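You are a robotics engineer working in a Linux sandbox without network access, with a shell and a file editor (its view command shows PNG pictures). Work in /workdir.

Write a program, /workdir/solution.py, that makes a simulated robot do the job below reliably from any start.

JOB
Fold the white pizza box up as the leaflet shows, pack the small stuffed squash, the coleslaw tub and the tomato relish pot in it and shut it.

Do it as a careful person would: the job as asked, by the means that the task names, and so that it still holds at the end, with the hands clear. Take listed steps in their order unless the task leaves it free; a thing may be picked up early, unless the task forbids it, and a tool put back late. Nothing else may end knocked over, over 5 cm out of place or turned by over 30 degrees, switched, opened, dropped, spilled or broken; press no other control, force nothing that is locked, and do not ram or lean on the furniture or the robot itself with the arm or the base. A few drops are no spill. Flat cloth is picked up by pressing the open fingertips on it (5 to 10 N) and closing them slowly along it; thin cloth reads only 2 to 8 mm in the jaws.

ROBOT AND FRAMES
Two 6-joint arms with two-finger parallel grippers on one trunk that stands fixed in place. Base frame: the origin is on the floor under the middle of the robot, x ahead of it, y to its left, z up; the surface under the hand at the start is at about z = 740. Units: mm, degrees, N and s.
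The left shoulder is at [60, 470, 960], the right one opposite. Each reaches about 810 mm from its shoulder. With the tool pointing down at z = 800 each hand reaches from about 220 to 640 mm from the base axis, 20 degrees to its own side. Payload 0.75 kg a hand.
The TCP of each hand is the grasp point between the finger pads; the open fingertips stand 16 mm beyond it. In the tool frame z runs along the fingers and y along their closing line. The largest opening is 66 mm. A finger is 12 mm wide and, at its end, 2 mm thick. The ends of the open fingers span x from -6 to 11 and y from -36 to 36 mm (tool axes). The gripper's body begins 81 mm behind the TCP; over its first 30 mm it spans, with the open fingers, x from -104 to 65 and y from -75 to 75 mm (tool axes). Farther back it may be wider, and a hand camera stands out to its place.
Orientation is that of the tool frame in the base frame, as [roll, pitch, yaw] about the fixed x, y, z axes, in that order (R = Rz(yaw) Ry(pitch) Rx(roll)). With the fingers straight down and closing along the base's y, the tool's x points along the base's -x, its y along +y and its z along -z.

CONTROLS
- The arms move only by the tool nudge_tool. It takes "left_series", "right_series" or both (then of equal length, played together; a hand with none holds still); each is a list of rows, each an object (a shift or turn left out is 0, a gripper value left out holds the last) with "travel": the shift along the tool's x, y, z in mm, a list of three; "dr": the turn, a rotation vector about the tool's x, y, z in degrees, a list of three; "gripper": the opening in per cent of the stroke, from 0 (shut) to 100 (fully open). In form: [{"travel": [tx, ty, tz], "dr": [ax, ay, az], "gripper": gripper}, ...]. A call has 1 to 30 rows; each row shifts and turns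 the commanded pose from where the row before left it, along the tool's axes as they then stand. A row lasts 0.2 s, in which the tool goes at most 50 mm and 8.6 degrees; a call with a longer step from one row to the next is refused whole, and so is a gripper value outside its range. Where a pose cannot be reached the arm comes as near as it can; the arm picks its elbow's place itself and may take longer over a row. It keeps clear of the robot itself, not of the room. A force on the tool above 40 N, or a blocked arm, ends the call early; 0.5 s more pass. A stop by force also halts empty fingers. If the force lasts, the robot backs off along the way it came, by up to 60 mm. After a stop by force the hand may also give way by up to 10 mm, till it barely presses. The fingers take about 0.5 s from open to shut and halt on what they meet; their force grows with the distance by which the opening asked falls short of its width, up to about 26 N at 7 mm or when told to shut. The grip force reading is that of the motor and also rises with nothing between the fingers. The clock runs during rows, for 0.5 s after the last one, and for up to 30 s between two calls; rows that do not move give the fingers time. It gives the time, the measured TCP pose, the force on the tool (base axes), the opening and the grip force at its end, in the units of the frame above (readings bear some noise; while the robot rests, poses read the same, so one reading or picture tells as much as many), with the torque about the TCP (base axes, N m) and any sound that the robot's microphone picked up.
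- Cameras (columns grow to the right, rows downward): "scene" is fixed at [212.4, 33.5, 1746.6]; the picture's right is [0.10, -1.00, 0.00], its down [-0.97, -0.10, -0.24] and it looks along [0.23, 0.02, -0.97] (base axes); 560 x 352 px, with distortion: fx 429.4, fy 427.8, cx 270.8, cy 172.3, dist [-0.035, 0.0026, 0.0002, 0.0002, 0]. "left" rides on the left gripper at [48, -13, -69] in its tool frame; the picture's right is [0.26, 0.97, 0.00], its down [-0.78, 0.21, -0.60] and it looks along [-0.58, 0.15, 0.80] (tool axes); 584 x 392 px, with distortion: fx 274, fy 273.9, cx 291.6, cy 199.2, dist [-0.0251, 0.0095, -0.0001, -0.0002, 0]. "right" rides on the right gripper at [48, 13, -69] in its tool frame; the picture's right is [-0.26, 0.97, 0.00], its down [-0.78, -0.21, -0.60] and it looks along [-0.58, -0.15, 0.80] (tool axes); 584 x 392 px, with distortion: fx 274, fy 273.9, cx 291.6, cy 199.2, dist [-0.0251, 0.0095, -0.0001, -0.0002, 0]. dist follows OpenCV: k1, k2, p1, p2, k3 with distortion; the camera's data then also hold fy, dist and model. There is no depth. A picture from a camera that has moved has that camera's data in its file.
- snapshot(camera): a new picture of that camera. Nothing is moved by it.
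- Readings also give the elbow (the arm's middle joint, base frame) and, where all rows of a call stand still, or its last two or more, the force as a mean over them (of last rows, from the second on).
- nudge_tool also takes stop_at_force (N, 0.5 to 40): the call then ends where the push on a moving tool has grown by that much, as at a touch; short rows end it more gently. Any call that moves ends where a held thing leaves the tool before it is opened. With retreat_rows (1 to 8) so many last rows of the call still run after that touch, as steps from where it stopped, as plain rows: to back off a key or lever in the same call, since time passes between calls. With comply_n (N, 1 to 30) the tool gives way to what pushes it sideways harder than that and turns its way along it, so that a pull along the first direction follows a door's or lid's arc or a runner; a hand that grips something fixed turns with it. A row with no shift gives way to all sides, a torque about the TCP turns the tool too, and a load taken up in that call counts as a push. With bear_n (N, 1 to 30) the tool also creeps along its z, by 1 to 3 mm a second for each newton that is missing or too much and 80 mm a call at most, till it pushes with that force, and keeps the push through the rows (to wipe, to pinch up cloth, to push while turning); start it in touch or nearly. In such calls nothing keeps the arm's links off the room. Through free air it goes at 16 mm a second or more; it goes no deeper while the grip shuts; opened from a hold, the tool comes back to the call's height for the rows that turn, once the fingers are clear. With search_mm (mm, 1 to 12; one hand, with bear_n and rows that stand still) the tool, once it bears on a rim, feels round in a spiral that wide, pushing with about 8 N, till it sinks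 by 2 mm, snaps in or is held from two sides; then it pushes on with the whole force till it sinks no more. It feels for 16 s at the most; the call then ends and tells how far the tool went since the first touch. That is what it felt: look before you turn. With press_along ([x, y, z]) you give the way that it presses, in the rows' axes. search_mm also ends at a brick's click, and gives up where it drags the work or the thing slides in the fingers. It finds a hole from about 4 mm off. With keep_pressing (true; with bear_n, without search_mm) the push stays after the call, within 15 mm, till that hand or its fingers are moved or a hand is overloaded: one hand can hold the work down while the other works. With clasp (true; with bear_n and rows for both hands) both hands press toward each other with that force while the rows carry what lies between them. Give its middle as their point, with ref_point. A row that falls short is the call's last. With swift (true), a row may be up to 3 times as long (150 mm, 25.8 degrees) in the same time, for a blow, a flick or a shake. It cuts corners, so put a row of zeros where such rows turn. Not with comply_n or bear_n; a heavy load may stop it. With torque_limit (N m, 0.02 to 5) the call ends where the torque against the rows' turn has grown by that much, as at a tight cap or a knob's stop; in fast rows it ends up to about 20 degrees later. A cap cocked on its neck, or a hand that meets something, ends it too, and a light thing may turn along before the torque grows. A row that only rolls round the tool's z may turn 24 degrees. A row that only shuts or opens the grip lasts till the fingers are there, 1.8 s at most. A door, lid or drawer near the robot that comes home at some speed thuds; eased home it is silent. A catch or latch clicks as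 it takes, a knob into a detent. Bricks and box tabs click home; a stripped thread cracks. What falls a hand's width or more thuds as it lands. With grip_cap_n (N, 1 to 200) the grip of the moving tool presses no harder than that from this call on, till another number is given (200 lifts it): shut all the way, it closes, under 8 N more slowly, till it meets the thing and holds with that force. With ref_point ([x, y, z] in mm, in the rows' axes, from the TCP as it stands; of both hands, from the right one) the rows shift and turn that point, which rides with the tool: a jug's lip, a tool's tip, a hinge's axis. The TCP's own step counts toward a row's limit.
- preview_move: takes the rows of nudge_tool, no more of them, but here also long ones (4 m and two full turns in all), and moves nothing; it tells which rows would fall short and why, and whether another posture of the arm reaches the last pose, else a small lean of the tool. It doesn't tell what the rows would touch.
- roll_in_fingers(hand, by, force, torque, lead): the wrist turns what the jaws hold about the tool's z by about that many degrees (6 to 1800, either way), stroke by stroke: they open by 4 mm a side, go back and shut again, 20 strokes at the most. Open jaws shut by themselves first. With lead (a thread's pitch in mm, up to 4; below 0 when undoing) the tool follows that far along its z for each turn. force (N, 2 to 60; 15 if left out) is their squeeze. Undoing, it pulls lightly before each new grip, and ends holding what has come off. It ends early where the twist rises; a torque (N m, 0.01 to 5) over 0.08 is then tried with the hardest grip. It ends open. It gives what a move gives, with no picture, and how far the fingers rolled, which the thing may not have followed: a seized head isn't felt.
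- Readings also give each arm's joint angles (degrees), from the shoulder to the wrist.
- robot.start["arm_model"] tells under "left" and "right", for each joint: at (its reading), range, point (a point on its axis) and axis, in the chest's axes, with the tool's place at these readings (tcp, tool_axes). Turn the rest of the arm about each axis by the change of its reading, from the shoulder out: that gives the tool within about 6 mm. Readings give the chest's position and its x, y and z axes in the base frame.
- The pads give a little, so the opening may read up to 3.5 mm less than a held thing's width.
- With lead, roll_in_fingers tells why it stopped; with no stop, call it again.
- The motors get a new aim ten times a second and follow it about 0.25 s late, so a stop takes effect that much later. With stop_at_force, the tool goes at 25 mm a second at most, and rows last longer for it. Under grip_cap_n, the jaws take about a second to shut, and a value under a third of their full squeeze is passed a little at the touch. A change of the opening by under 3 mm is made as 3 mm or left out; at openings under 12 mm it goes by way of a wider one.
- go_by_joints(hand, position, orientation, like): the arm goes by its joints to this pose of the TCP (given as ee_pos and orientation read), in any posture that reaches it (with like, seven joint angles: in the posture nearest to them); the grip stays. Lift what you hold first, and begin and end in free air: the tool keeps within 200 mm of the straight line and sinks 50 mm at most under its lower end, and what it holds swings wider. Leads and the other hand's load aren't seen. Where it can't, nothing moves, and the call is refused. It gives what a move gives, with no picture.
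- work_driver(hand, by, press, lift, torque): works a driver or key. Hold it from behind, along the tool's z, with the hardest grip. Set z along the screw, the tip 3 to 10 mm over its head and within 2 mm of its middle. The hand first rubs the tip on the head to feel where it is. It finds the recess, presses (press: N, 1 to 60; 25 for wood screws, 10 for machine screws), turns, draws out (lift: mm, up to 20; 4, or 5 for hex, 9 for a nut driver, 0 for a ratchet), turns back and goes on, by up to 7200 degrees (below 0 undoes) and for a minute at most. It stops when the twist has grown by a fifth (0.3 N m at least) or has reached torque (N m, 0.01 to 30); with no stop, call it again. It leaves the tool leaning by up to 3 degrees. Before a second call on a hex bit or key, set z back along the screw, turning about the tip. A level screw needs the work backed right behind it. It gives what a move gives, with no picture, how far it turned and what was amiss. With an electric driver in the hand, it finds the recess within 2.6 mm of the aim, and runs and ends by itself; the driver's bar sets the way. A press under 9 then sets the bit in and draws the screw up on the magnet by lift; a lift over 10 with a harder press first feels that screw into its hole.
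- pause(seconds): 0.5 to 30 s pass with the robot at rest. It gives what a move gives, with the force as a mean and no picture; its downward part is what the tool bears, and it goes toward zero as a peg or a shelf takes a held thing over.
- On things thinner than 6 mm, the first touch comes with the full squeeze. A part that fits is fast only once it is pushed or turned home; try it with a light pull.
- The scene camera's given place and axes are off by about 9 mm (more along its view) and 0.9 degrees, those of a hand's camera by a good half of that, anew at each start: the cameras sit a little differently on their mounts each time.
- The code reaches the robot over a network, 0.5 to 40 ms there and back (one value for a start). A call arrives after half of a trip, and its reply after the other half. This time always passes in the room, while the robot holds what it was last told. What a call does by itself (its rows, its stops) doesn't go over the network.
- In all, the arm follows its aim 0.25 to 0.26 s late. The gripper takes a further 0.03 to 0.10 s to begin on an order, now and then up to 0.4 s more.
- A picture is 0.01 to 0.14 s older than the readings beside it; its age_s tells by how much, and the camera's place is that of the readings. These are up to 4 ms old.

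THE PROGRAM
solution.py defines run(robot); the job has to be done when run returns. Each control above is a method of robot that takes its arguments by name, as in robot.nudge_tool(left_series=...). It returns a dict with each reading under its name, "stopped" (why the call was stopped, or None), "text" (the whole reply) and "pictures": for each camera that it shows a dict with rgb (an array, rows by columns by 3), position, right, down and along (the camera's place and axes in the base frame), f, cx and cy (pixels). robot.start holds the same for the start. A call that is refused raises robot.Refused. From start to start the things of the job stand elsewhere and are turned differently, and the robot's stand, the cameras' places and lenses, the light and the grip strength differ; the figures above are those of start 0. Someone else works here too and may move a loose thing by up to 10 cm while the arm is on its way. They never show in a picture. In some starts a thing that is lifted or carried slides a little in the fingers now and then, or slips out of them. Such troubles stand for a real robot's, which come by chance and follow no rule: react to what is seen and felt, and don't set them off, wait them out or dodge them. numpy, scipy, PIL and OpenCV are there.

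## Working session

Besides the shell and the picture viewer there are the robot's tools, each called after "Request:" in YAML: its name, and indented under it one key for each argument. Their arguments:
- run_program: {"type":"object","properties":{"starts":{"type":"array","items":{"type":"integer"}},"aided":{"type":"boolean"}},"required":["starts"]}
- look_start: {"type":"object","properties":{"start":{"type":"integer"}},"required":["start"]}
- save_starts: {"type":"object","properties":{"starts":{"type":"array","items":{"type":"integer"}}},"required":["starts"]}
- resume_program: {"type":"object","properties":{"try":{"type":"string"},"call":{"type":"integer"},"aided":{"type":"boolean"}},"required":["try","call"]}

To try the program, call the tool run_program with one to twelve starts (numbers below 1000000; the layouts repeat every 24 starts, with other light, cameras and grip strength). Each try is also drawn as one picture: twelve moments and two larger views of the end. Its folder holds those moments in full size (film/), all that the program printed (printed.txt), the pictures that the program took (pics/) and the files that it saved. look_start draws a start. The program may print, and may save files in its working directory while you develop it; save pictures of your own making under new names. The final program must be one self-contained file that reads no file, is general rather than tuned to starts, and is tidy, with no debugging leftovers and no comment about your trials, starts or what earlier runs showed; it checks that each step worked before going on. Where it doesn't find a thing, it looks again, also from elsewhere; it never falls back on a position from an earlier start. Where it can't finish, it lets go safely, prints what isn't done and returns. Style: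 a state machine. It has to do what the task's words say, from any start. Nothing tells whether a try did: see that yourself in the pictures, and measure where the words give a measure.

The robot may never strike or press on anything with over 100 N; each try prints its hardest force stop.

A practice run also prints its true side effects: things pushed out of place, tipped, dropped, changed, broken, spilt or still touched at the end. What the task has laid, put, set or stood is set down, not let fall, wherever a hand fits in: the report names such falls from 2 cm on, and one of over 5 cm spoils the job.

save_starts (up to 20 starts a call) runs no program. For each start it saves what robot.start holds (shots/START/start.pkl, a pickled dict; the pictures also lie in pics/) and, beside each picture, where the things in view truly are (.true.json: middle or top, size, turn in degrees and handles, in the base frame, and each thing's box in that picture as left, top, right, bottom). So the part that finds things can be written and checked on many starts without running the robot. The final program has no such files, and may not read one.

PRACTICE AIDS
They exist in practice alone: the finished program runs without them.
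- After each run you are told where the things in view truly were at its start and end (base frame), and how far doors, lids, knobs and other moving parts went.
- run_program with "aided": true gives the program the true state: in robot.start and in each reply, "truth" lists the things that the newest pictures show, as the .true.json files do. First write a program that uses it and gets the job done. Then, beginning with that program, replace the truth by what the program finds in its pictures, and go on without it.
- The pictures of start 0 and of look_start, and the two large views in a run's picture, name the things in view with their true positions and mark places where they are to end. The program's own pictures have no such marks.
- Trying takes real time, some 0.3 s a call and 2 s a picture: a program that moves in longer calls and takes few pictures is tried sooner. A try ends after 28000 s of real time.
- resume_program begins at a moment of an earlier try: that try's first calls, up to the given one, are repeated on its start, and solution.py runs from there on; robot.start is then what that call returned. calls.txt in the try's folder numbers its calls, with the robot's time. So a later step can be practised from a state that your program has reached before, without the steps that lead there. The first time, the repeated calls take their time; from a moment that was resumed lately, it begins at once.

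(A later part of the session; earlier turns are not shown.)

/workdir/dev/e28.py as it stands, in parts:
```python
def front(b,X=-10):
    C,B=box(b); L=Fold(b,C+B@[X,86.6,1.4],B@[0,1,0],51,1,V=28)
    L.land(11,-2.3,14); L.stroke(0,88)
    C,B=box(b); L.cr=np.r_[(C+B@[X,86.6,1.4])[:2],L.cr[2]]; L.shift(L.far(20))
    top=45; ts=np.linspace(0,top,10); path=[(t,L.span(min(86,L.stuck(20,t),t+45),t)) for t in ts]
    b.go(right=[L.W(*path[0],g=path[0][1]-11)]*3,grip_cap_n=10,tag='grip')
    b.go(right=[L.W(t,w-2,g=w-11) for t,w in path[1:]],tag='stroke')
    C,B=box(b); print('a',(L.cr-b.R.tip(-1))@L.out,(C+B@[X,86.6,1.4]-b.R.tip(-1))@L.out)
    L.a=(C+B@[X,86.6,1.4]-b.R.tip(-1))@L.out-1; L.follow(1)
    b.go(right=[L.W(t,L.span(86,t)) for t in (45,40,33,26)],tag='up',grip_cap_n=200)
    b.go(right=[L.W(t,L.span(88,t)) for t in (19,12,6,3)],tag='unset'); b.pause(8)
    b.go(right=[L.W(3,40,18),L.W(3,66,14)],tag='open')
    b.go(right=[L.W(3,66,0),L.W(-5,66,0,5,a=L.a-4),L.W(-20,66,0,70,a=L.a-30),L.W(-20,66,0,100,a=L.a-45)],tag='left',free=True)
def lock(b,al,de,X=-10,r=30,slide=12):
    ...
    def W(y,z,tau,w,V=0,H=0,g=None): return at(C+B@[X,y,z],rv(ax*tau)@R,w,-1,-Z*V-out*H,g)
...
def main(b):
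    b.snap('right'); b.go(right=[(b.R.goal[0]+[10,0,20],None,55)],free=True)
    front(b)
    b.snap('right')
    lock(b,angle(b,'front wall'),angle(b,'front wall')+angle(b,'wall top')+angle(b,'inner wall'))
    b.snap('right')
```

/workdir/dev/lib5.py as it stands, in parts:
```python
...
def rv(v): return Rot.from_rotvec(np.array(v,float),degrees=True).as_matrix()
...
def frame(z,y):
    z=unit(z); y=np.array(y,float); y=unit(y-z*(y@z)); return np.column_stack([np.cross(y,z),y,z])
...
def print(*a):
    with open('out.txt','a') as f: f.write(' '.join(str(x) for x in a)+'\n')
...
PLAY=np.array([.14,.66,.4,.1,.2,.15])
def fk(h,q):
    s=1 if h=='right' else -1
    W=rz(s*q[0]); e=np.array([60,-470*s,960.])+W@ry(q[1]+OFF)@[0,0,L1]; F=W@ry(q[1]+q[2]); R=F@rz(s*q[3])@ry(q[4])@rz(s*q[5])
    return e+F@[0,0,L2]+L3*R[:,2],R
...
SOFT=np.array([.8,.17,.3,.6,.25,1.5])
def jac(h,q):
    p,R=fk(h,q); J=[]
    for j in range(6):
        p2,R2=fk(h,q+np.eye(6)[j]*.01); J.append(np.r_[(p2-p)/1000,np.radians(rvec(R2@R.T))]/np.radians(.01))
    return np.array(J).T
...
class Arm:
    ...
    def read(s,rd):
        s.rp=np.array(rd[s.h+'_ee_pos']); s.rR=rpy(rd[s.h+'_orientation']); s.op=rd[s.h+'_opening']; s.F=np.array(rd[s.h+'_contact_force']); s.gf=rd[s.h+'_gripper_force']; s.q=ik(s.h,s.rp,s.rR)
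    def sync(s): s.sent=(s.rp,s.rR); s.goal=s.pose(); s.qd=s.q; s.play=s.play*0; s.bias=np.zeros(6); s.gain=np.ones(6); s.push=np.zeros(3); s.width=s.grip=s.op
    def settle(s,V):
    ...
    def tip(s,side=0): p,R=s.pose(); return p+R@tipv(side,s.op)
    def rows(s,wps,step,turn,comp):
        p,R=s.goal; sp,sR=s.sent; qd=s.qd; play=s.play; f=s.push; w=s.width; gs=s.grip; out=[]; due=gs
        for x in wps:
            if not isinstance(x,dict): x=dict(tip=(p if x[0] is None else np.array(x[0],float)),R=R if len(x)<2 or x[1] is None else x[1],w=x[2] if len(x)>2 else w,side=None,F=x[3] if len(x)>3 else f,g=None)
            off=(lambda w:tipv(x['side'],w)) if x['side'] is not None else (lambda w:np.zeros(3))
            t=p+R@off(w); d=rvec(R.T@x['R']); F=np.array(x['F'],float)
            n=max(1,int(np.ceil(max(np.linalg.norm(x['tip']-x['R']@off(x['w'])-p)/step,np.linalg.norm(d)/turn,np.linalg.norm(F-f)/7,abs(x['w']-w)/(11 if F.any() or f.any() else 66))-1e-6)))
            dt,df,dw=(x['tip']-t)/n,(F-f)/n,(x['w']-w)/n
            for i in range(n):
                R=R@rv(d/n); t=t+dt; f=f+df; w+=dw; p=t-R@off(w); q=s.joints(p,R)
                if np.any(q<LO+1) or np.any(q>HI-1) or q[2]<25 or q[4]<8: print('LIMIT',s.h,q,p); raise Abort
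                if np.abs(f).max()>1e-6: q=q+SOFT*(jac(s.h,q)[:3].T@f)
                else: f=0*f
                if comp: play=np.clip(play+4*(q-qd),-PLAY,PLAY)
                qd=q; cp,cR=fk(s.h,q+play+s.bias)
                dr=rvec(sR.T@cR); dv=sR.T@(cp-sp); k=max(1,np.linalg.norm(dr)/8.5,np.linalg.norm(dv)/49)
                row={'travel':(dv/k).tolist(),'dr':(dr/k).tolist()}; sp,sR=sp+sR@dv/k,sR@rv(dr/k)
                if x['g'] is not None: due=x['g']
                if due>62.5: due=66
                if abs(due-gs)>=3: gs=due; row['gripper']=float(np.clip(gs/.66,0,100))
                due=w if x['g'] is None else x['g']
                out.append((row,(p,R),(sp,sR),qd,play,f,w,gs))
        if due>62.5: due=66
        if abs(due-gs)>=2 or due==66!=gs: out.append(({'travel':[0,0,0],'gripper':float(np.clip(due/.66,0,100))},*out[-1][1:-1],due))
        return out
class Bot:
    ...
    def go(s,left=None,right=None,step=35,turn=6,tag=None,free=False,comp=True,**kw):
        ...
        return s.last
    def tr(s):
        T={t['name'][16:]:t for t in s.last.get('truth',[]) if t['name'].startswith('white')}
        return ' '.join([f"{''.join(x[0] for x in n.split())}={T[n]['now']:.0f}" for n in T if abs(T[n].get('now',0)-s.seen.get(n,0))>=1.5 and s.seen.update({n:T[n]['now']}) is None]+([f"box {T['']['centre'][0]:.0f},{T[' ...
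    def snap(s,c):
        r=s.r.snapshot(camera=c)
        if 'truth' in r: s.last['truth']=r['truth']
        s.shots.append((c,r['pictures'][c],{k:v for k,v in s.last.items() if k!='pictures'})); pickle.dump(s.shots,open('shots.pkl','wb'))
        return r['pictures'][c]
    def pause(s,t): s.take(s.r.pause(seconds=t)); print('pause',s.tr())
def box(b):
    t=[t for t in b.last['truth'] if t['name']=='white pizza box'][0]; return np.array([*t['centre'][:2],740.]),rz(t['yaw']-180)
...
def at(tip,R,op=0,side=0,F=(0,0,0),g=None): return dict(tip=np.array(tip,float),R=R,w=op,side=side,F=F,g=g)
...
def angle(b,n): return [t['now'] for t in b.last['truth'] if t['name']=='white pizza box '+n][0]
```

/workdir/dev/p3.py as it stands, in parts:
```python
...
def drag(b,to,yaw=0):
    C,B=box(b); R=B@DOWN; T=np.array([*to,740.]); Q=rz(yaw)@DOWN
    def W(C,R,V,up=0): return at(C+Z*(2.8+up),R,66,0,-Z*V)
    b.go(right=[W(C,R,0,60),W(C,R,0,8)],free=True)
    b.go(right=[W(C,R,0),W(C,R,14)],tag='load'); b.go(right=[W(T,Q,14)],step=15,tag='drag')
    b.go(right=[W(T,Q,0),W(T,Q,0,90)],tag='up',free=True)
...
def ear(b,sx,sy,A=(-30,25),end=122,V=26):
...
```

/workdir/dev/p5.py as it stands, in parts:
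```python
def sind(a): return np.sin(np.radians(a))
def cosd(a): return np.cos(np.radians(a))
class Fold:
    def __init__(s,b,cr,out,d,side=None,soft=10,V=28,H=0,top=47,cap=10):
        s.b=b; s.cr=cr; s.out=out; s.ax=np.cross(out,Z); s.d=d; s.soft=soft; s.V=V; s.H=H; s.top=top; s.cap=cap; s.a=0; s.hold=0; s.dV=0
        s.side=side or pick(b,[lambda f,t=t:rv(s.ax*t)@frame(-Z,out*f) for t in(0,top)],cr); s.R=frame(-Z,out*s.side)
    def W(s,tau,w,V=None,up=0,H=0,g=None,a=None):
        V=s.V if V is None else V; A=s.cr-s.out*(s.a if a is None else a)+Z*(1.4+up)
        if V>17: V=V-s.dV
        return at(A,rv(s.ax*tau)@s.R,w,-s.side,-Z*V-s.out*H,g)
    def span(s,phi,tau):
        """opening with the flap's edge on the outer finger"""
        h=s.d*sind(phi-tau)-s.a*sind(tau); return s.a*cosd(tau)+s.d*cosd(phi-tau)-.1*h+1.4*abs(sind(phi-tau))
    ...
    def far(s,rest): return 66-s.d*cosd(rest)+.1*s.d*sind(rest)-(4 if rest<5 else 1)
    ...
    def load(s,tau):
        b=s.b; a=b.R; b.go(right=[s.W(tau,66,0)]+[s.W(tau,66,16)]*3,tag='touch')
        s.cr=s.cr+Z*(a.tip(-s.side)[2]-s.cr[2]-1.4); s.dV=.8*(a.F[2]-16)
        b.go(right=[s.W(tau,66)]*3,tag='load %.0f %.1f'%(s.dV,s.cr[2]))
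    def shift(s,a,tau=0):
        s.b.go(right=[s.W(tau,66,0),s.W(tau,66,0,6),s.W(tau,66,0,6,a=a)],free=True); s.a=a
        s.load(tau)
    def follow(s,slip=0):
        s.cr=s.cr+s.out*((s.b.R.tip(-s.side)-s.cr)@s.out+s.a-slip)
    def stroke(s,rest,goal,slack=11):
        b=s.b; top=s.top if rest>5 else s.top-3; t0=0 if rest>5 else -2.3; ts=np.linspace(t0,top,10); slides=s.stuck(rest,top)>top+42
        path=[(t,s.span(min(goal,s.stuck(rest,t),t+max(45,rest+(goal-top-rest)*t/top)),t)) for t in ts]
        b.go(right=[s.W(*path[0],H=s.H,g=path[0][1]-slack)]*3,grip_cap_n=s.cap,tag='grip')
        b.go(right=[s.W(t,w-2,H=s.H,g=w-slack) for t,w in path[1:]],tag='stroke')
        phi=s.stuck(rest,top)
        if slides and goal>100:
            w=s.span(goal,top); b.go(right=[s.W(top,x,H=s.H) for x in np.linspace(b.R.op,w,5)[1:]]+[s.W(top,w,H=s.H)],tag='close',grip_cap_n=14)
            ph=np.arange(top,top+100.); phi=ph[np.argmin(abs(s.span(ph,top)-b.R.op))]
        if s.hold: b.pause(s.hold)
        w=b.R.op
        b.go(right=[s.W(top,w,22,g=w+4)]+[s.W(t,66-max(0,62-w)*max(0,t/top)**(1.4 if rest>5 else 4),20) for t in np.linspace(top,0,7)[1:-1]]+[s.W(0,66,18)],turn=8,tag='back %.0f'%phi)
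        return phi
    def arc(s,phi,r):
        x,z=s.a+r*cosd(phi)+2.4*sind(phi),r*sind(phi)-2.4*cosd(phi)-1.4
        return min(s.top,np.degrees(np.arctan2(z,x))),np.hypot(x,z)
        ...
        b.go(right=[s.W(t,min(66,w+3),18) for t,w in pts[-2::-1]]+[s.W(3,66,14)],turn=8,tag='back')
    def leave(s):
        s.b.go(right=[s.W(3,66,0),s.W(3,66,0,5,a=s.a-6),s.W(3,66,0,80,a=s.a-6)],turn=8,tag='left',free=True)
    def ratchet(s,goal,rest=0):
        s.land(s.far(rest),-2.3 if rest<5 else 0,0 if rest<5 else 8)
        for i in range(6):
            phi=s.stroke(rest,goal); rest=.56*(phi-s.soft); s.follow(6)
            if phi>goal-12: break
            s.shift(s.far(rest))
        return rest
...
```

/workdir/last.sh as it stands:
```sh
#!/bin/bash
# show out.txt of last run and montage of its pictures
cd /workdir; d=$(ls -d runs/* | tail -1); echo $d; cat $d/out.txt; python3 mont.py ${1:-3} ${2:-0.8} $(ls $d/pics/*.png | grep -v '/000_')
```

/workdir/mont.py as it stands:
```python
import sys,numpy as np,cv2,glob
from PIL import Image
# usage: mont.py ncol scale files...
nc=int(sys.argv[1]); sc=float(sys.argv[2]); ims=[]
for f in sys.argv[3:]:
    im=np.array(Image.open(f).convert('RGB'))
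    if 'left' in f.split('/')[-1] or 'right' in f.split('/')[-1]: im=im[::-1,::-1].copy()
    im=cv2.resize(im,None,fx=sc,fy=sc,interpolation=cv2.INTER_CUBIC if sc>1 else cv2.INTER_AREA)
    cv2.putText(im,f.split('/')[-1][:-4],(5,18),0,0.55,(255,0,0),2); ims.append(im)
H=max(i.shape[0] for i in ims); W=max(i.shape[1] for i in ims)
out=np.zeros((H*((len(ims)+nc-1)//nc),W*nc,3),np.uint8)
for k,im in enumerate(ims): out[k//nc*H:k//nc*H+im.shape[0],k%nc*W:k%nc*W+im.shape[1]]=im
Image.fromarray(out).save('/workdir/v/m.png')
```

```bash
cd /workdir && python3 - <<'EOF'
s=open('dev/lib5.py').read()
s=s.replace("play=np.clip(play+4*(q-qd),-PLAY,PLAY)","play=np.clip(play+2*(q-qd),-2*PLAY,2*PLAY)")
s=s.replace("q+play+s.bias","q+np.clip(play,-PLAY,PLAY)+s.bias")
s=open('dev/lib5.py').read()
s=s.replace("play=np.clip(play+4*(q-qd),-PLAY,PLAY)","play=np.clip(play+1.5*(q-qd),-PLAY,PLAY)")
s=s.replace("q=q+SOFT*(jac(s.h,q)[:3].T@f)\n                else: f=0*f","ff=SOFT*(jac(s.h,q)[:3].T@(f+s.trim*min(1,np.linalg.norm(f)/14)))\n                else: f=0*f; ff=0")
s=s.replace("qd=q; cp,cR=fk(s.h,q+play+s.bias)","play=np.clip(play+1.5*(ff-s.ff),-PLAY,PLAY); s.ff=ff; qd=q; cp,cR=fk(s.h,q+ff+play+s.bias)")
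s=s.replace("s.gain=np.ones(6); s.push","s.gain=np.ones(6); s.trim=np.zeros(3); s.ff=0; s.push")
s=s.replace("    def tr(s):","""    def bear(s,wps,n=3,tag=None,**kw):
        \"\"\"rows under load, in short calls, with the push trimmed by the reading\"\"\"
        a=s.R
        for i in range(0,len(wps),n):
            s.go(right=wps[i:i+n],tag=tag,**kw)
            if s.last['stopped']: return False
            a.trim=np.clip(a.trim+np.array([.35,.35,.7])*(a.push+a.F),[-6,-6,-16],[6,6,16])
        return True
    def tr(s):""")
open('dev/lib5.py','w').write(s)
s=open('dev/p5.py').read()
s=s.replace("        if V>17: V=V-s.dV\n","")
s=s.replace("""b=s.b; a=b.R; b.go(right=[s.W(tau,66,0)]+[s.W(tau,66,16)]*3,tag='touch')
        s.cr=s.cr+Z*(a.tip(-s.side)[2]-s.cr[2]-1.4); s.dV=.8*(a.F[2]-16)
        b.go(right=[s.W(tau,66)]*3,tag='load %.0f %.1f'%(s.dV,s.cr[2]))""","""b=s.b; a=b.R; a.trim=a.trim*0; b.bear([s.W(tau,66,0),s.W(tau,66,16)],tag='touch')
        s.cr=s.cr+Z*(a.tip(-s.side)[2]-s.cr[2]-1.4)
        b.bear([s.W(tau,66,H=s.H)],tag='load')""")
s=s.replace("""        b.go(right=[s.W(*path[0],H=s.H,g=path[0][1]-slack)]*3,grip_cap_n=s.cap,tag='grip')
        b.go(right=[s.W(t,w-2,H=s.H,g=w-slack) for t,w in path[1:]],tag='stroke')""","""        b.bear([s.W(*path[0],H=s.H,g=path[0][1]-slack)]*3,grip_cap_n=s.cap,tag='grip')
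        b.bear([s.W(t,w-2,H=s.H,g=w-slack) for t,w in path[1:]],tag='stroke')""")
s=s.replace("V=28,H=0,top=47","V=27,H=2,top=47")
open('dev/p5.py','w').write(s)
s=open('dev/e28.py').read()
s=s.replace(",51,1,V=28)",",51,1)")
s=s.replace("b.go(right=[L.W(*path[0],g=path[0][1]-11)]*3,grip_cap_n=10,tag='grip')","b.bear([L.W(*path[0],H=2,g=path[0][1]-11)]*3,grip_cap_n=10,tag='grip')")
s=s.replace("b.go(right=[L.W(t,w-2,g=w-11) for t,w in path[1:]],tag='stroke')","b.bear([L.W(t,w-2,H=2,g=w-11) for t,w in path[1:]],tag='stroke')")
s=s.replace("b.go(right=[L.W(t,L.span(86,t)) for t in (45,40,33,26)],tag='up',grip_cap_n=200)","if not b.bear([L.W(t,L.span(86,t),H=3) for t in (45,40,33,26)],2,tag='up',grip_cap_n=14): return")
s=s.replace("b.go(right=[L.W(t,L.span(88,t)) for t in (19,12,6,3)],tag='unset')","b.bear([L.W(t,L.span(88,t),H=4) for t in (19,12,6,3)],2,tag='unset')")
s=s.replace("    lock(b,angle","    if angle(b,'front wall')<40: return\n    lock(b,angle")
open('dev/e28.py','w').write(s)
EOF
sed -n '/def rows/,/return out/p' dev/lib5.py | head -20; cat dev/lib5.py dev/p3.py dev/p5.py dev/e28.py > solution.py
```

```text
    def rows(s,wps,step,turn,comp):
        p,R=s.goal; sp,sR=s.sent; qd=s.qd; play=s.play; f=s.push; w=s.width; gs=s.grip; out=[]; due=gs
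        for x in wps:
            if not isinstance(x,dict): x=dict(tip=(p if x[0] is None else np.array(x[0],float)),R=R if len(x)<2 or x[1] is None else x[1],w=x[2] if len(x)>2 else w,side=None,F=x[3] if len(x)>3 else f,g=None)
            off=(lambda w:tipv(x['side'],w)) if x['side'] is not None else (lambda w:np.zeros(3))
            t=p+R@off(w); d=rvec(R.T@x['R']); F=np.array(x['F'],float)
            n=max(1,int(np.ceil(max(np.linalg.norm(x['tip']-x['R']@off(x['w'])-p)/step,np.linalg.norm(d)/turn,np.linalg.norm(F-f)/7,abs(x['w']-w)/(11 if F.any() or f.any() else 66))-1e-6)))
            dt,df,dw=(x['tip']-t)/n,(F-f)/n,(x['w']-w)/n
            for i in range(n):
                R=R@rv(d/n); t=t+dt; f=f+df; w+=dw; p=t-R@off(w); q=s.joints(p,R)
                if np.any(q<LO+1) or np.any(q>HI-1) or q[2]<25 or q[4]<8: print('LIMIT',s.h,q,p); raise Abort
                if np.abs(f).max()>1e-6: ff=SOFT*(jac(s.h,q)[:3].T@(f+s.trim*min(1,np.linalg.norm(f)/14)))
                else: f=0*f; ff=0
                if comp: play=np.clip(play+1.5*(q-qd),-PLAY,PLAY)
                play=np.clip(play+1.5*(ff-s.ff),-PLAY,PLAY); s.ff=ff; qd=q; cp,cR=fk(s.h,q+ff+play+s.bias)
                dr=rvec(sR.T@cR); dv=sR.T@(cp-sp); k=max(1,np.linalg.norm(dr)/8.5,np.linalg.norm(dv)/49)
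                row={'travel':(dv/k).tolist(),'dr':(dr/k).tolist()}; sp,sR=sp+sR@dv/k,sR@rv(dr/k)
                if x['g'] is not None: due=x['g']
                if due>62.5: due=66
                if abs(due-gs)>=3: gs=due; row['gripper']=float(np.clip(gs/.66,0,100))
```

Request:
resume_program:
  try: "runs/042_start12"
  call: 110
  aided: true

```text
start 12: the program ran to its end; ended at 285 s after 33 calls; force stops 1, the hardest at 42 N; side effects: supper box inner is still touched; picture: runs/046_start12/film.png
truly, at the start (base frame, mm): white pizza box middle [422.0, -164.0, 741.0], turned -180.0 degrees; small stuffed squash middle [593.0, 152.0, 768.0], turned -86.0 degrees; white pizza box inside top [422.0, -165.0, 743.0], turned -180.0 degrees; coleslaw tub middle [473.0, 145.0, 769.0], turned -86.0 degrees; tomato relish pot middle [396.0, 140.0, 765.0], turned -86.0 degrees; cherry cheese board middle [518.0, 147.0, 745.0], turned -86.0 degrees; white pizza box right side middle [296.0, -164.0, 741.0], turned to -0.0 degrees (shut 90.0, open 0.0); white pizza box back wall middle [422.0, -275.0, 741.0], turned to -0.0 degrees (shut 90.0, open 0.0); white pizza box front wall middle [422.0, -53.0, 741.0], turned to -0.0 degrees (shut 90.0, open 0.0); white pizza box right back ear middle [296.0, -275.0, 741.0], turned to 0.0 degrees (shut 90.0, open 0.0); white pizza box right front ear middle [296.0, -52.0, 741.0], turned to -0.0 degrees (shut 90.0, open 0.0); white pizza box wall top middle [421.0, -25.0, 741.0], turned to -0.0 degrees (shut 90.0, open 0.0); white pizza box left side middle [548.0, -163.0, 741.0], turned to 0.0 degrees (shut 90.0, open 0.0); white pizza box inner wall middle [421.0, 3.0, 741.0], turned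 to -0.0 degrees (shut 90.0, open 0.0); white pizza box left back ear middle [548.0, -274.0, 741.0], turned to 0.0 degrees (shut 90.0, open 0.0); white pizza box left front ear middle [548.0, -51.0, 741.0], turned to -0.0 degrees (shut 90.0, open 0.0)
truly, at the end (base frame, mm): white pizza box middle [403.0, -292.0, 741.0], turned -175.0 degrees; small stuffed squash middle [593.0, 152.0, 768.0], turned -86.0 degrees; white pizza box inside top [403.0, -293.0, 743.0], turned -175.0 degrees; coleslaw tub middle [473.0, 145.0, 769.0], turned -86.0 degrees; tomato relish pot middle [396.0, 140.0, 765.0], turned -86.0 degrees; white pizza box wall top middle [394.0, -197.0, 789.0], turned to 96.9 degrees (shut 90.0, open 0.0); white pizza box inner wall middle [397.0, -224.0, 790.0], turned to 6.9 degrees (shut 90.0, open 0.0); white pizza box front wall middle [394.0, -199.0, 765.0], turned to 75.8 degrees (shut 90.0, open 0.0); white pizza box right side middle [302.0, -301.0, 766.0], turned to 89.8 degrees (shut 90.0, open 0.0); white pizza box left side middle [504.0, -282.0, 766.0], turned to 89.9 degrees (shut 90.0, open 0.0); white pizza box left back ear middle [488.0, -380.0, 766.0], turned to 63.9 degrees (shut 90.0, open 0.0); white pizza box back wall middle [413.0, -403.0, 741.0], turned to 0.0 degrees (shut 90.0, open 0.0); cherry cheese board middle [518.0, 147.0, 745.0], turned -86.0 degrees; white pizza box lid middle [422.0, -508.0, 742.0], turned to -0.0 degrees (shut 90.0, open 0.0); white pizza box right lid wing middle [307.0, -522.0, 742.0], turned to 0.0 degrees (shut 90.0, open 0.0); white pizza box left lid wing middle [538.0, -501.0, 742.0], turned to 0.1 degrees (shut 90.0, open 0.0)
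truly, parts that move: white pizza box right side turns from 90 (shut) to 0 (open) degrees: -0 at the start, -0 to 89.8 on the way, 89.8 at the end; white pizza box back wall turns from 90 (shut) to 0 (open) degrees: -0 at the start, -0.1 to -0 on the way, 0 at the end; white pizza box front wall turns from 90 (shut) to 0 (open) degrees: -0 at the start, -0 to 90.7 on the way, 75.8 at the end; white pizza box right back ear turns from 90 (shut) to 0 (open) degrees: 0 at the start, 0 to 61.3 on the way, 61.3 at the end; white pizza box right front ear turns from 90 (shut) to 0 (open) degrees: -0 at the start, -0 to 113.2 on the way, 113.2 at the end; white pizza box wall top turns from 90 (shut) to 0 (open) degrees: -0 at the start, -0 to 99 on the way, 96.9 at the end; white pizza box left side turns from 90 (shut) to 0 (open) degrees: 0 at the start, 0 to 89.9 on the way, 89.9 at the end; white pizza box inner wall turns from 90 (shut) to 0 (open) degrees: -0 at the start, -2.4 to 6.9 on the way, 6.9 at the end
```

```bash
cd /workdir && ./last.sh 2 0.9
```

```text
runs/046_start12
touch r e [-1.5 -1.3 -0.3] tips [378.3 -115.2 739.9] [383.9 -180.8 742.5] F [1.1 1.5 21.6] op 65.9 0.0 iw=2 rfe=69 lfe=67 rs=81 ls=85 lbe=64 box 402,-255,741 5 0
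load r e [-1.5 -1.4 0.0] tips [378.3 -115.3 739.9] [383.9 -180.9 742.5] F [0.4 3.6 25.2] op 65.9 0.0 box 402,-255,741 5 0
grip r e [-1.7 0.4 -0.0] tips [378.3 -116.4 740.0] [383.9 -180.1 742.5] F [2.0 4.6 28.8] op 64.0 9.0 box 402,-254,741 5 0
stroke r e [-3.7 -0.9 -0.4] tips [376.4 -121.9 755.8] [382.0 -181.2 742.0] F [4.9 5.7 14.7] op 61.2 9.2 fw=19 box 402,-255,741 5 0
stroke r e [-6.1 0.3 -1.2] tips [375.0 -129.4 768.7] [379.1 -177.8 742.0] F [3.3 6.0 16.5] op 55.4 6.8 fw=37 rfe=71 lfe=71 rs=78 ls=78 box 402,-255,741 5 0
stroke r e [-7.4 1.1 -2.6] tips [374.5 -139.5 778.1] [377.7 -176.8 741.2] F [-3.0 -1.1 31.9] op 52.6 9.5 fw=54 rfe=78 lfe=78 rs=75 ls=75 box 402,-255,741 5 0
STOP stopped in row 1 (right hand): the force on the tool passed its limit at 42 N (the readings are from after the stop); the commanded pose is now the measured one []
back 53 r e [0.0 0.0 0.0] tips [374.8 -137.1 780.7] [377.5 -176.8 741.1] F [-1.3 -2.4 5.5] op 56.2 0.1 fw=35 rfe=69 lfe=68 box 402,-255,741 5 0 stopped in row 1 (right hand): the force on the tool passed its limit at 42 N (the readings are from after the stop); the commanded pose is now the measured one
touch r e [-1.5 -2.2 -0.2] tips [378.6 -125.2 742.2] [384.8 -190.4 742.5] F [0.4 0.3 19.9] op 65.5 0.0 fw=22 rs=78 ls=80 box 402,-262,741 5 0
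load r e [-1.5 -2.5 -0.3] tips [378.6 -125.5 742.1] [384.8 -190.7 742.4] F [2.0 4.1 26.1] op 65.5 0.1 box 402,-262,741 5 0
grip r e [-1.0 -6.3 -0.6] tips [379.5 -133.7 741.6] [384.9 -190.7 742.3] F [-2.9 1.0 31.9] op 57.3 6.0 fw=26 box 402,-262,741 5 0
stroke r e [-2.6 -5.8 -1.6] tips [378.2 -139.1 755.5] [383.5 -190.9 742.0] F [1.5 1.2 13.8] op 53.8 4.4 fw=47 rfe=73 lfe=73 rs=74 ls=74 box 402,-262,741 5 0
stroke r e [-4.1 -5.9 -2.9] tips [377.5 -148.8 765.9] [381.9 -191.2 741.6] F [2.1 2.8 18.3] op 49.1 3.5 fw=68 rfe=83 lfe=83 box 402,-262,741 5 0
stroke r e [-5.5 -4.8 -3.9] tips [377.2 -160.0 771.8] [380.4 -190.7 741.4] F [-2.4 -1.5 27.1] op 43.3 0.2 fw=88 rfe=106 lfe=105 ls=76 box 402,-262,741 5 0
a 20.665699340389995 13.692336453747776
up r e [-6.3 -0.6 -0.7] tips [377.0 -158.7 770.2] [380.0 -191.6 741.6] F [2.5 6.4 18.3] op 43.7 0.1 fw=85 rfe=100 lfe=99 box 401,-263,741 5 0
up r e [-5.0 -0.1 -0.4] tips [378.6 -159.8 757.7] [381.3 -191.8 741.6] F [4.3 9.1 25.6] op 35.9 0.1 iw=-0 rfe=98 lfe=96 rs=76 ls=78 box 401,-263,741 5 0
unset r e [-3.6 -0.9 -0.6] tips [380.8 -171.6 746.4] [382.6 -191.7 742.0] F [-2.4 4.6 31.2] op 20.7 0.0 fw=91 iw=-2 rs=79 ls=80 box 401,-263,741 5 0
unset r e [-2.5 1.8 1.6] tips [382.3 -172.2 745.1] [384.3 -192.7 743.7] F [-1.9 3.3 32.1] op 20.7 13.2 fw=84 rfe=88 lfe=88 box 401,-264,741 5 0
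pause fw=81 box 401,-264,742 5 0
open r e [-3.3 -2.6 -0.7] tips [376.9 -128.4 745.0] [383.3 -193.9 742.2] F [-3.3 -3.6 20.9] op 65.9 0.4 fw=46 iw=-1 rfe=77 lfe=78 box 400,-267,741 5 0
left r e [-0.4 1.2 3.6] tips [376.6 -83.4 823.6] [382.0 -145.1 846.0] F [-2.2 -3.9 0.7] op 65.9 0.1 fw=42 rfe=75 lfe=76 box 400,-264,741 5 0
y0 118.49481930616926 64.01414648520115
pre r e [0.2 1.1 -0.4] tips [373.4 -72.1 783.0] [378.9 -133.7 805.6] F [0.5 1.8 0.9] op 65.9 0.2 wt=62 rbe=61 box 400,-264,741 5 0
1 r e [-0.8 -5.7 -7.9] tips [376.3 -125.0 775.3] [381.7 -186.4 798.5] F [2.7 4.9 -0.7] op 65.9 0.1 wt=90 iw=2 fw=47 box 402,-288,741 5 0
2 r e [-0.8 -5.2 -3.1] tips [378.1 -145.8 777.0] [383.3 -203.7 798.5] F [2.6 5.2 4.5] op 62.0 0.2 wt=93 fw=58 rfe=91 box 403,-292,741 5 0
3 r e [-0.8 -6.7 -1.4] tips [380.6 -174.3 775.5] [384.8 -220.6 792.7] F [2.9 4.9 7.0] op 49.5 0.6 wt=99 fw=75 rfe=112 rs=89 ls=89 box 403,-292,741 5 0
4 r e [-1.5 -1.7 4.6] tips [381.0 -179.6 781.2] [384.7 -221.4 791.9] F [-0.5 4.6 23.4] op 43.3 2.0 iw=5 box 403,-292,741 5 0
5 r e [-2.4 -0.1 12.3] tips [380.7 -183.4 787.9] [384.2 -222.1 791.2] F [-3.2 -1.7 38.2] op 39.0 3.2 wt=97 iw=7 box 403,-292,741 5 0
```

```bash
cd /workdir
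tail -14 runs/046_start12/calls.txt | cut -c1-110
cat > dev/e29.py <<'EOF'
def main(b):
    b.snap('right'); b.go(right=[(b.R.goal[0]+[10,10,25],None,66)],free=True)
    al=angle(b,'front wall'); de=al+angle(b,'wall top')+angle(b,'inner wall'); X=-10; r=46
    C,B=box(b); out=B@[0,1,0]; ax=np.cross(out,Z); R=frame(-Z,out)
    y0=86.6+49*cosd(al)+r*cosd(de)+2.4*sind(de); z0=1.4+49*sind(al)+r*sind(de)-2.4*cosd(de)
    def W(y,z,tau,w,V=0,H=0,g=None): return at(C+B@[X,y,z],rv(ax*tau)@R,w,-1,-Z*V-out*H,g)
    def G(w,tag):
        b.go(right=w,step=6,tag=tag,grip_cap_n=200); c,Q=box(b); print('     tip in box',Q.T@(b.R.tip(-1)-c))
    print('y0',y0,z0,al,de)
    b.go(right=[W(y0+22,z0+35,-20,66),W(y0+12,z0+2,-20,66)],free=True,tag='pre')
    G([W(y0,z0,-20,66,0),W(85,76,-20,66,1,1)],'1')
    G([W(60,68,-20,66,2,1)],'2')
    G([W(40,58,-15,66,4,2)],'3')
    G([W(36,52,-12,66,14,3)],'4')
    G([W(24,52,-12,62,18,9)],'5')
    G([W(12,52,-12,58,18,9)],'6')
    G([W(12,46,-10,56,22,6)],'7')
    G([W(14,40,-8,54,22,4)],'8')
    b.snap('right')
EOF
cat dev/lib5.py dev/p3.py dev/p5.py dev/e29.py > solution.py
```

```text
130 260.2 s nudge_tool
131 261.7 s nudge_tool
132 262.9 s nudge_tool
133 271.4 s pause
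134 273.5 s nudge_tool
135 275.7 s nudge_tool
136 275.7 s snapshot
137 276.6 s nudge_tool
138 279.0 s nudge_tool
139 280.8 s nudge_tool
140 282.9 s nudge_tool
141 284.0 s nudge_tool
142 285.4 s nudge_tool
143 285.4 s snapshot
```

Request:
resume_program:
  try: "runs/046_start12"
  call: 135
  aided: true

```text
start 12: the program ran to its end; ended at 289 s after 12 calls; force stops 1, the hardest at 42 N; side effects: supper box inner is still touched; picture: runs/047_start12/film.png
truly, at the start (base frame, mm): white pizza box middle [422.0, -164.0, 741.0], turned -180.0 degrees; small stuffed squash middle [593.0, 152.0, 768.0], turned -86.0 degrees; white pizza box inside top [422.0, -165.0, 743.0], turned -180.0 degrees; coleslaw tub middle [473.0, 145.0, 769.0], turned -86.0 degrees; tomato relish pot middle [396.0, 140.0, 765.0], turned -86.0 degrees; cherry cheese board middle [518.0, 147.0, 745.0], turned -86.0 degrees; white pizza box right side middle [296.0, -164.0, 741.0], turned to -0.0 degrees (shut 90.0, open 0.0); white pizza box back wall middle [422.0, -275.0, 741.0], turned to -0.0 degrees (shut 90.0, open 0.0); white pizza box front wall middle [422.0, -53.0, 741.0], turned to -0.0 degrees (shut 90.0, open 0.0); white pizza box right back ear middle [296.0, -275.0, 741.0], turned to 0.0 degrees (shut 90.0, open 0.0); white pizza box right front ear middle [296.0, -52.0, 741.0], turned to -0.0 degrees (shut 90.0, open 0.0); white pizza box wall top middle [421.0, -25.0, 741.0], turned to -0.0 degrees (shut 90.0, open 0.0); white pizza box left side middle [548.0, -163.0, 741.0], turned to 0.0 degrees (shut 90.0, open 0.0); white pizza box inner wall middle [421.0, 3.0, 741.0], turned to -0.0 degrees (shut 90.0, open 0.0); white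 pizza box left back ear middle [548.0, -274.0, 741.0], turned to 0.0 degrees (shut 90.0, open 0.0); white pizza box left front ear middle [548.0, -51.0, 741.0], turned to -0.0 degrees (shut 90.0, open 0.0)
truly, at the end (base frame, mm): white pizza box middle [403.0, -308.0, 741.0], turned -176.0 degrees; small stuffed squash middle [593.0, 152.0, 768.0], turned -86.0 degrees; white pizza box inside top [403.0, -310.0, 743.0], turned -176.0 degrees; coleslaw tub middle [473.0, 145.0, 769.0], turned -86.0 degrees; tomato relish pot middle [396.0, 140.0, 765.0], turned -86.0 degrees; white pizza box wall top middle [397.0, -222.0, 791.0], turned to 90.6 degrees (shut 90.0, open 0.0); white pizza box inner wall middle [399.0, -249.0, 789.0], turned to 8.3 degrees (shut 90.0, open 0.0); white pizza box front wall middle [397.0, -220.0, 766.0], turned to 86.2 degrees (shut 90.0, open 0.0); white pizza box right side middle [302.0, -315.0, 766.0], turned to 91.7 degrees (shut 90.0, open 0.0); white pizza box left side middle [504.0, -301.0, 766.0], turned to 89.7 degrees (shut 90.0, open 0.0); white pizza box left back ear middle [486.0, -398.0, 766.0], turned to 63.9 degrees (shut 90.0, open 0.0); white pizza box back wall middle [411.0, -419.0, 741.0], turned to 0.0 degrees (shut 90.0, open 0.0); cherry cheese board middle [518.0, 147.0, 745.0], turned -86.0 degrees; white pizza box lid middle [418.0, -525.0, 741.0], turned to -0.0 degrees (shut 90.0, open 0.0); white pizza box right lid wing middle [303.0, -536.0, 742.0], turned to 0.0 degrees (shut 90.0, open 0.0); white pizza box left lid wing middle [534.0, -520.0, 742.0], turned to 0.1 degrees (shut 90.0, open 0.0)
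truly, parts that move: white pizza box right side turns from 90 (shut) to 0 (open) degrees: -0 at the start, -0 to 91.7 on the way, 91.7 at the end; white pizza box back wall turns from 90 (shut) to 0 (open) degrees: -0 at the start, -0.1 to -0 on the way, 0 at the end; white pizza box front wall turns from 90 (shut) to 0 (open) degrees: -0 at the start, -0 to 90.7 on the way, 86.2 at the end; white pizza box right back ear turns from 90 (shut) to 0 (open) degrees: 0 at the start, 0 to 61.3 on the way, 61.3 at the end; white pizza box right front ear turns from 90 (shut) to 0 (open) degrees: -0 at the start, -0 to 122.3 on the way, 121.8 at the end; white pizza box wall top turns from 90 (shut) to 0 (open) degrees: -0 at the start, -0 to 93.6 on the way, 90.6 at the end; white pizza box left side turns from 90 (shut) to 0 (open) degrees: 0 at the start, 0 to 89.7 on the way, 89.7 at the end; white pizza box inner wall turns from 90 (shut) to 0 (open) degrees: -0 at the start, -2.4 to 8.3 on the way, 8.3 at the end
```

```bash
cd /workdir && ./last.sh 2 0.9
```

```text
runs/047_start12
y0 114.86839838717958 79.59776196166598 42.1 103.10000000000001
pre r e [1.0 -0.5 -1.2] tips [374.6 -77.2 797.8] [379.9 -138.9 820.3] F [-1.3 -1.4 0.8] op 65.9 0.0 wt=62 fw=42 rfe=75 rs=79 ls=80 rbe=61 lbe=64 box 400,-264,741 5 0
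1 r e [1.0 -0.8 -2.0] tips [378.2 -119.2 791.4] [383.6 -180.9 813.9] F [4.1 4.8 -1.0] op 65.9 0.0 wt=83 fw=46 box 402,-275,741 5 0
     tip in box [-10.1 95.3 73.9]
2 r e [0.5 1.3 0.4] tips [380.0 -141.9 785.9] [385.4 -203.7 808.2] F [3.1 3.7 0.8] op 65.9 0.0 wt=91 iw=2 fw=56 rfe=85 rs=77 ls=78 box 402,-280,741 5 0
     tip in box [-9.9 77.4 68.2]
3 r e [1.2 -1.3 0.5] tips [382.3 -163.0 781.3] [387.4 -226.3 798.8] F [1.7 4.3 3.0] op 65.9 0.4 fw=76 rfe=112 rs=83 ls=84 box 402,-280,741 5 0
     tip in box [-9.8 54.8 58.8]
4 r e [1.4 -6.8 -3.2] tips [382.6 -171.7 774.8] [388.1 -235.8 789.2] F [2.1 3.4 10.7] op 65.9 0.2 wt=94 iw=4 fw=86 rfe=122 rs=92 ls=90 box 402,-280,741 5 0
     tip in box [-10.0 45.2 49.2]
5 r e [0.2 -9.2 -2.8] tips [383.0 -190.2 776.2] [387.6 -249.8 789.4] F [1.4 7.8 11.9] op 61.2 0.0 box 401,-294,741 4 0
     tip in box [-10.3 45.0 49.4]
6 r e [1.7 -11.2 -3.3] tips [386.0 -207.6 776.5] [389.9 -264.2 789.1] F [2.1 7.3 10.3] op 58.1 0.2 box 403,-308,741 4 0
     tip in box [-10.0 44.6 49.1]
7 r e [1.4 -9.7 2.0] tips [385.9 -206.2 777.6] [390.0 -264.3 788.8] F [0.1 3.3 22.1] op 59.3 1.7 box 403,-308,741 4 0
     tip in box [-10.0 44.5 48.8]
8 r e [1.7 -11.8 7.6] tips [386.2 -208.5 779.4] [389.9 -264.2 788.4] F [-5.0 -4.5 32.5] op 56.6 5.5 wt=91 iw=8 box 403,-308,741 4 0
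     tip in box [-10.0 44.6 48.4]
```

```bash
cd /workdir && cat dev/e24.py dev/e26.py; python3 - <<'EOF'
s=open('dev/lib5.py').read()
s=s.replace("a.trim=np.clip(a.trim+np.array([.35,.35,.7])*(a.push+a.F),[-6,-6,-16],[6,6,16])","""e=a.push+a.F; e[2]+=4*(1-a.play[1]/PLAY[1])
            a.trim=np.clip(a.trim+np.array([.3,.3,.5])*e,[-5,-5,-8],[5,5,14])""")
open('dev/lib5.py','w').write(s)
s=open('dev/p5.py').read()
s=s.replace("    def leave(s):","""    def flatten(s,r=30,hold=3):
        b=s.b; pts=[(15,62),(28,54)]+[s.arc(p,r) for p in np.linspace(110,150,4)]
        if not b.bear([s.W(t,w,24,H=s.H) for t,w in pts],tag='sweep',grip_cap_n=200): return
        def O(phi,tau,w,V,H=0,up=0): return at(s.cr+s.out*(r*cosd(phi)+2.4*sind(phi))+Z*(r*sind(phi)-2.4*cosd(phi)+up),rv(s.ax*tau)@s.R,w,s.side,-Z*V-s.out*H)
        b.go(right=[O(155,14,38,20,4),O(178,-3,42,22,2)],tag='flat'); b.pause(hold)
        b.go(right=[O(160,-3,42,12,2),O(135,-3,46,5,2),O(110,-3,50,0),O(85,-3,56,0),O(70,0,66,0,up=8),O(70,0,66,0,up=60)],step=10,tag='left',free=True)
    def leave(s):""")
s=s.replace("def ratchet(s,goal,rest=0):","def ratchet(s,goal,rest=0,look=None):")
s=s.replace("rest=.56*(phi-s.soft); s.follow(6)\n","rest=.56*(phi-s.soft); s.follow(6)\n            if look: s.cr=np.r_[look()[:2],s.cr[2]]\n")
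open('dev/p5.py','w').write(s)
EOF
cat > dev/e30.py <<'EOF'
def place(b,v): C,B=box(b); return C+B@v
def main(b):
    drag(b,[410,-215]); drag(b,[410,-215])
    for sx in(-1,1):
        C,B=box(b); look=lambda:place(b,[101.5*sx,0,1.4]); L=Fold(b,look(),B@[sx,0,0],48.6)
        r=L.ratchet(132,look=look); L.shift(L.far(r)); L.flatten()
    b.snap('right')
    for sx,sy in((1,1),(-1,1),(-1,-1),(1,-1)): ear(b,sx,sy,end=125)
    b.snap('right')
EOF
cat dev/lib5.py dev/p3.py dev/p5.py dev/e30.py > solution.py; python3 dev/dry.py 410 -215 0 2>&1 | tail -3
```

```text
def side(b,sx):
    C,B=box(b); L=Fold(b,C+B@[101.5*sx,0,1.4],B@[sx,0,0],48.6)
    r=L.ratchet(132); L.shift(L.far(r)); L.sweep(165,30,8); L.leave()
def main(b):
    b.snap('scene'); b.go(right=[(b.R.goal[0]+[10,0,20],None)],free=True)
    drag(b,(425,-225),0)
    side(b,-1); side(b,1)
    b.snap('right')
def main(b):
    b.snap('right'); b.go(right=[(b.R.goal[0]+[10,0,20],None)],free=True)
    C,B=box(b); L=Fold(b,C+B@[-10,135.6,1.4],B@[0,1,0],53,1,soft=22,V=30,cap=8)
    L.land(L.far(22),0,6); L.stroke(22,135); L.follow(9); L.shift(L.far(32)); L.hold=5; L.stroke(32,138); L.leave()
    b.snap('right')
    C,B=box(b); L=Fold(b,C+B@[-10,86.6,1.4],B@[0,1,0],51,1,V=30)
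    L.land(2 if angle(b,'wall top')<72 else 6,-2.3,3); L.stroke(0,88); L.follow(6); L.shift(L.far(20)); L.top=45; L.hold=8; L.stroke(20,86,5); L.leave()
    b.snap('right')
t 274.19999999999555 qmin [22.6 10.2 45.7 -117.2 9.2 -68.9] qmax [57.8 62.1 136.6 21.7 90.9 126.2] maxstep [3.3 6.6 9.6 31.2 11.5 32.4]
```

```bash
cd /workdir && sed -i 's/drag(b,\[410,-215\]); drag(b,\[410,-215\])/b.snap("scene"); b.go(right=[(b.R.goal[0]+[10,0,20],None)],free=True); drag(b,[420,-230])/' dev/e30.py && cat dev/lib5.py dev/p3.py dev/p5.py dev/e30.py > solution.py
```

```text
(no output)
```

Request:
run_program:
  starts: [12]
  aided: true

```text
start 12: the program ran to its end; ended at 147 s after 86 calls; force stops 1, the hardest at 51 N; side effects: none; picture: runs/048_start12/film.png
truly, at the start (base frame, mm): white pizza box middle [422.0, -164.0, 741.0], turned -180.0 degrees; small stuffed squash middle [593.0, 152.0, 768.0], turned -86.0 degrees; white pizza box inside top [422.0, -165.0, 743.0], turned -180.0 degrees; coleslaw tub middle [473.0, 145.0, 769.0], turned -86.0 degrees; tomato relish pot middle [396.0, 140.0, 765.0], turned -86.0 degrees; cherry cheese board middle [518.0, 147.0, 745.0], turned -86.0 degrees; white pizza box right side middle [296.0, -164.0, 741.0], turned to -0.0 degrees (shut 90.0, open 0.0); white pizza box back wall middle [422.0, -275.0, 741.0], turned to -0.0 degrees (shut 90.0, open 0.0); white pizza box front wall middle [422.0, -53.0, 741.0], turned to -0.0 degrees (shut 90.0, open 0.0); white pizza box right back ear middle [296.0, -275.0, 741.0], turned to 0.0 degrees (shut 90.0, open 0.0); white pizza box right front ear middle [296.0, -52.0, 741.0], turned to -0.0 degrees (shut 90.0, open 0.0); white pizza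 box wall top middle [421.0, -25.0, 741.0], turned to -0.0 degrees (shut 90.0, open 0.0); white pizza box left side middle [548.0, -163.0, 741.0], turned to 0.0 degrees (shut 90.0, open 0.0); white pizza box inner wall middle [421.0, 3.0, 741.0], turned to -0.0 degrees (shut 90.0, open 0.0); white pizza box left back ear middle [548.0, -274.0, 741.0], turned to 0.0 degrees (shut 90.0, open 0.0); white pizza box left front ear middle [548.0, -51.0, 741.0], turned to -0.0 degrees (shut 90.0, open 0.0)
truly, at the end (base frame, mm): white pizza box middle [347.0, -226.0, 741.0], turned -176.0 degrees; small stuffed squash middle [593.0, 152.0, 768.0], turned -86.0 degrees; white pizza box inside top [347.0, -228.0, 743.0], turned -176.0 degrees; coleslaw tub middle [473.0, 145.0, 769.0], turned -86.0 degrees; tomato relish pot middle [396.0, 140.0, 765.0], turned -86.0 degrees; white pizza box right front ear middle [233.0, -121.0, 765.0], turned to -1.1 degrees (shut 90.0, open 0.0); white pizza box right side middle [241.0, -233.0, 766.0], turned to 77.9 degrees (shut 90.0, open 0.0); white pizza box front wall middle [340.0, -115.0, 742.0], turned to 0.1 degrees (shut 90.0, open 0.0); white pizza box wall top middle [338.0, -87.0, 742.0], turned to -0.0 degrees (shut 90.0, open 0.0); white pizza box inner wall middle [337.0, -60.0, 742.0], turned to 0.0 degrees (shut 90.0, open 0.0); white pizza box left front ear middle [419.0, -129.0, 770.0], turned to 71.8 degrees (shut 90.0, open 0.0); white pizza box right back ear middle [247.0, -343.0, 765.0], turned to -1.1 degrees (shut 90.0, open 0.0); white pizza box left side middle [452.0, -219.0, 766.0], turned to 81.4 degrees (shut 90.0, open 0.0); white pizza box back wall middle [354.0, -337.0, 741.0], turned to -0.0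 degrees (shut 90.0, open 0.0); cherry cheese board middle [518.0, 147.0, 745.0], turned -86.0 degrees; white pizza box left back ear middle [461.0, -330.0, 765.0], turned to -3.5 degrees (shut 90.0, open 0.0)
truly, parts that move: white pizza box right side turns from 90 (shut) to 0 (open) degrees: -0 at the start, -0 to 138.7 on the way, 77.9 at the end; white pizza box back wall turns from 90 (shut) to 0 (open) degrees: -0 at the start, -0 to 0.2 on the way, -0 at the end; white pizza box front wall turns from 90 (shut) to 0 (open) degrees: -0 at the start, -0 to 0.5 on the way, 0.1 at the end; white pizza box right back ear turns from 90 (shut) to 0 (open) degrees: 0 at the start, -8.5 to 0.3 on the way, -1.1 at the end; white pizza box right front ear turns from 90 (shut) to 0 (open) degrees: -0 at the start, -8.2 to 0.1 on the way, -1.1 at the end; white pizza box wall top turns from 90 (shut) to 0 (open) degrees: -0 at the start, -0.1 to -0 on the way, -0 at the end; white pizza box left side turns from 90 (shut) to 0 (open) degrees: 0 at the start, 0 to 143.7 on the way, 81.4 at the end; white pizza box inner wall turns from 90 (shut) to 0 (open) degrees: -0 at the start, -0 to -0 on the way, 0 at the end
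```

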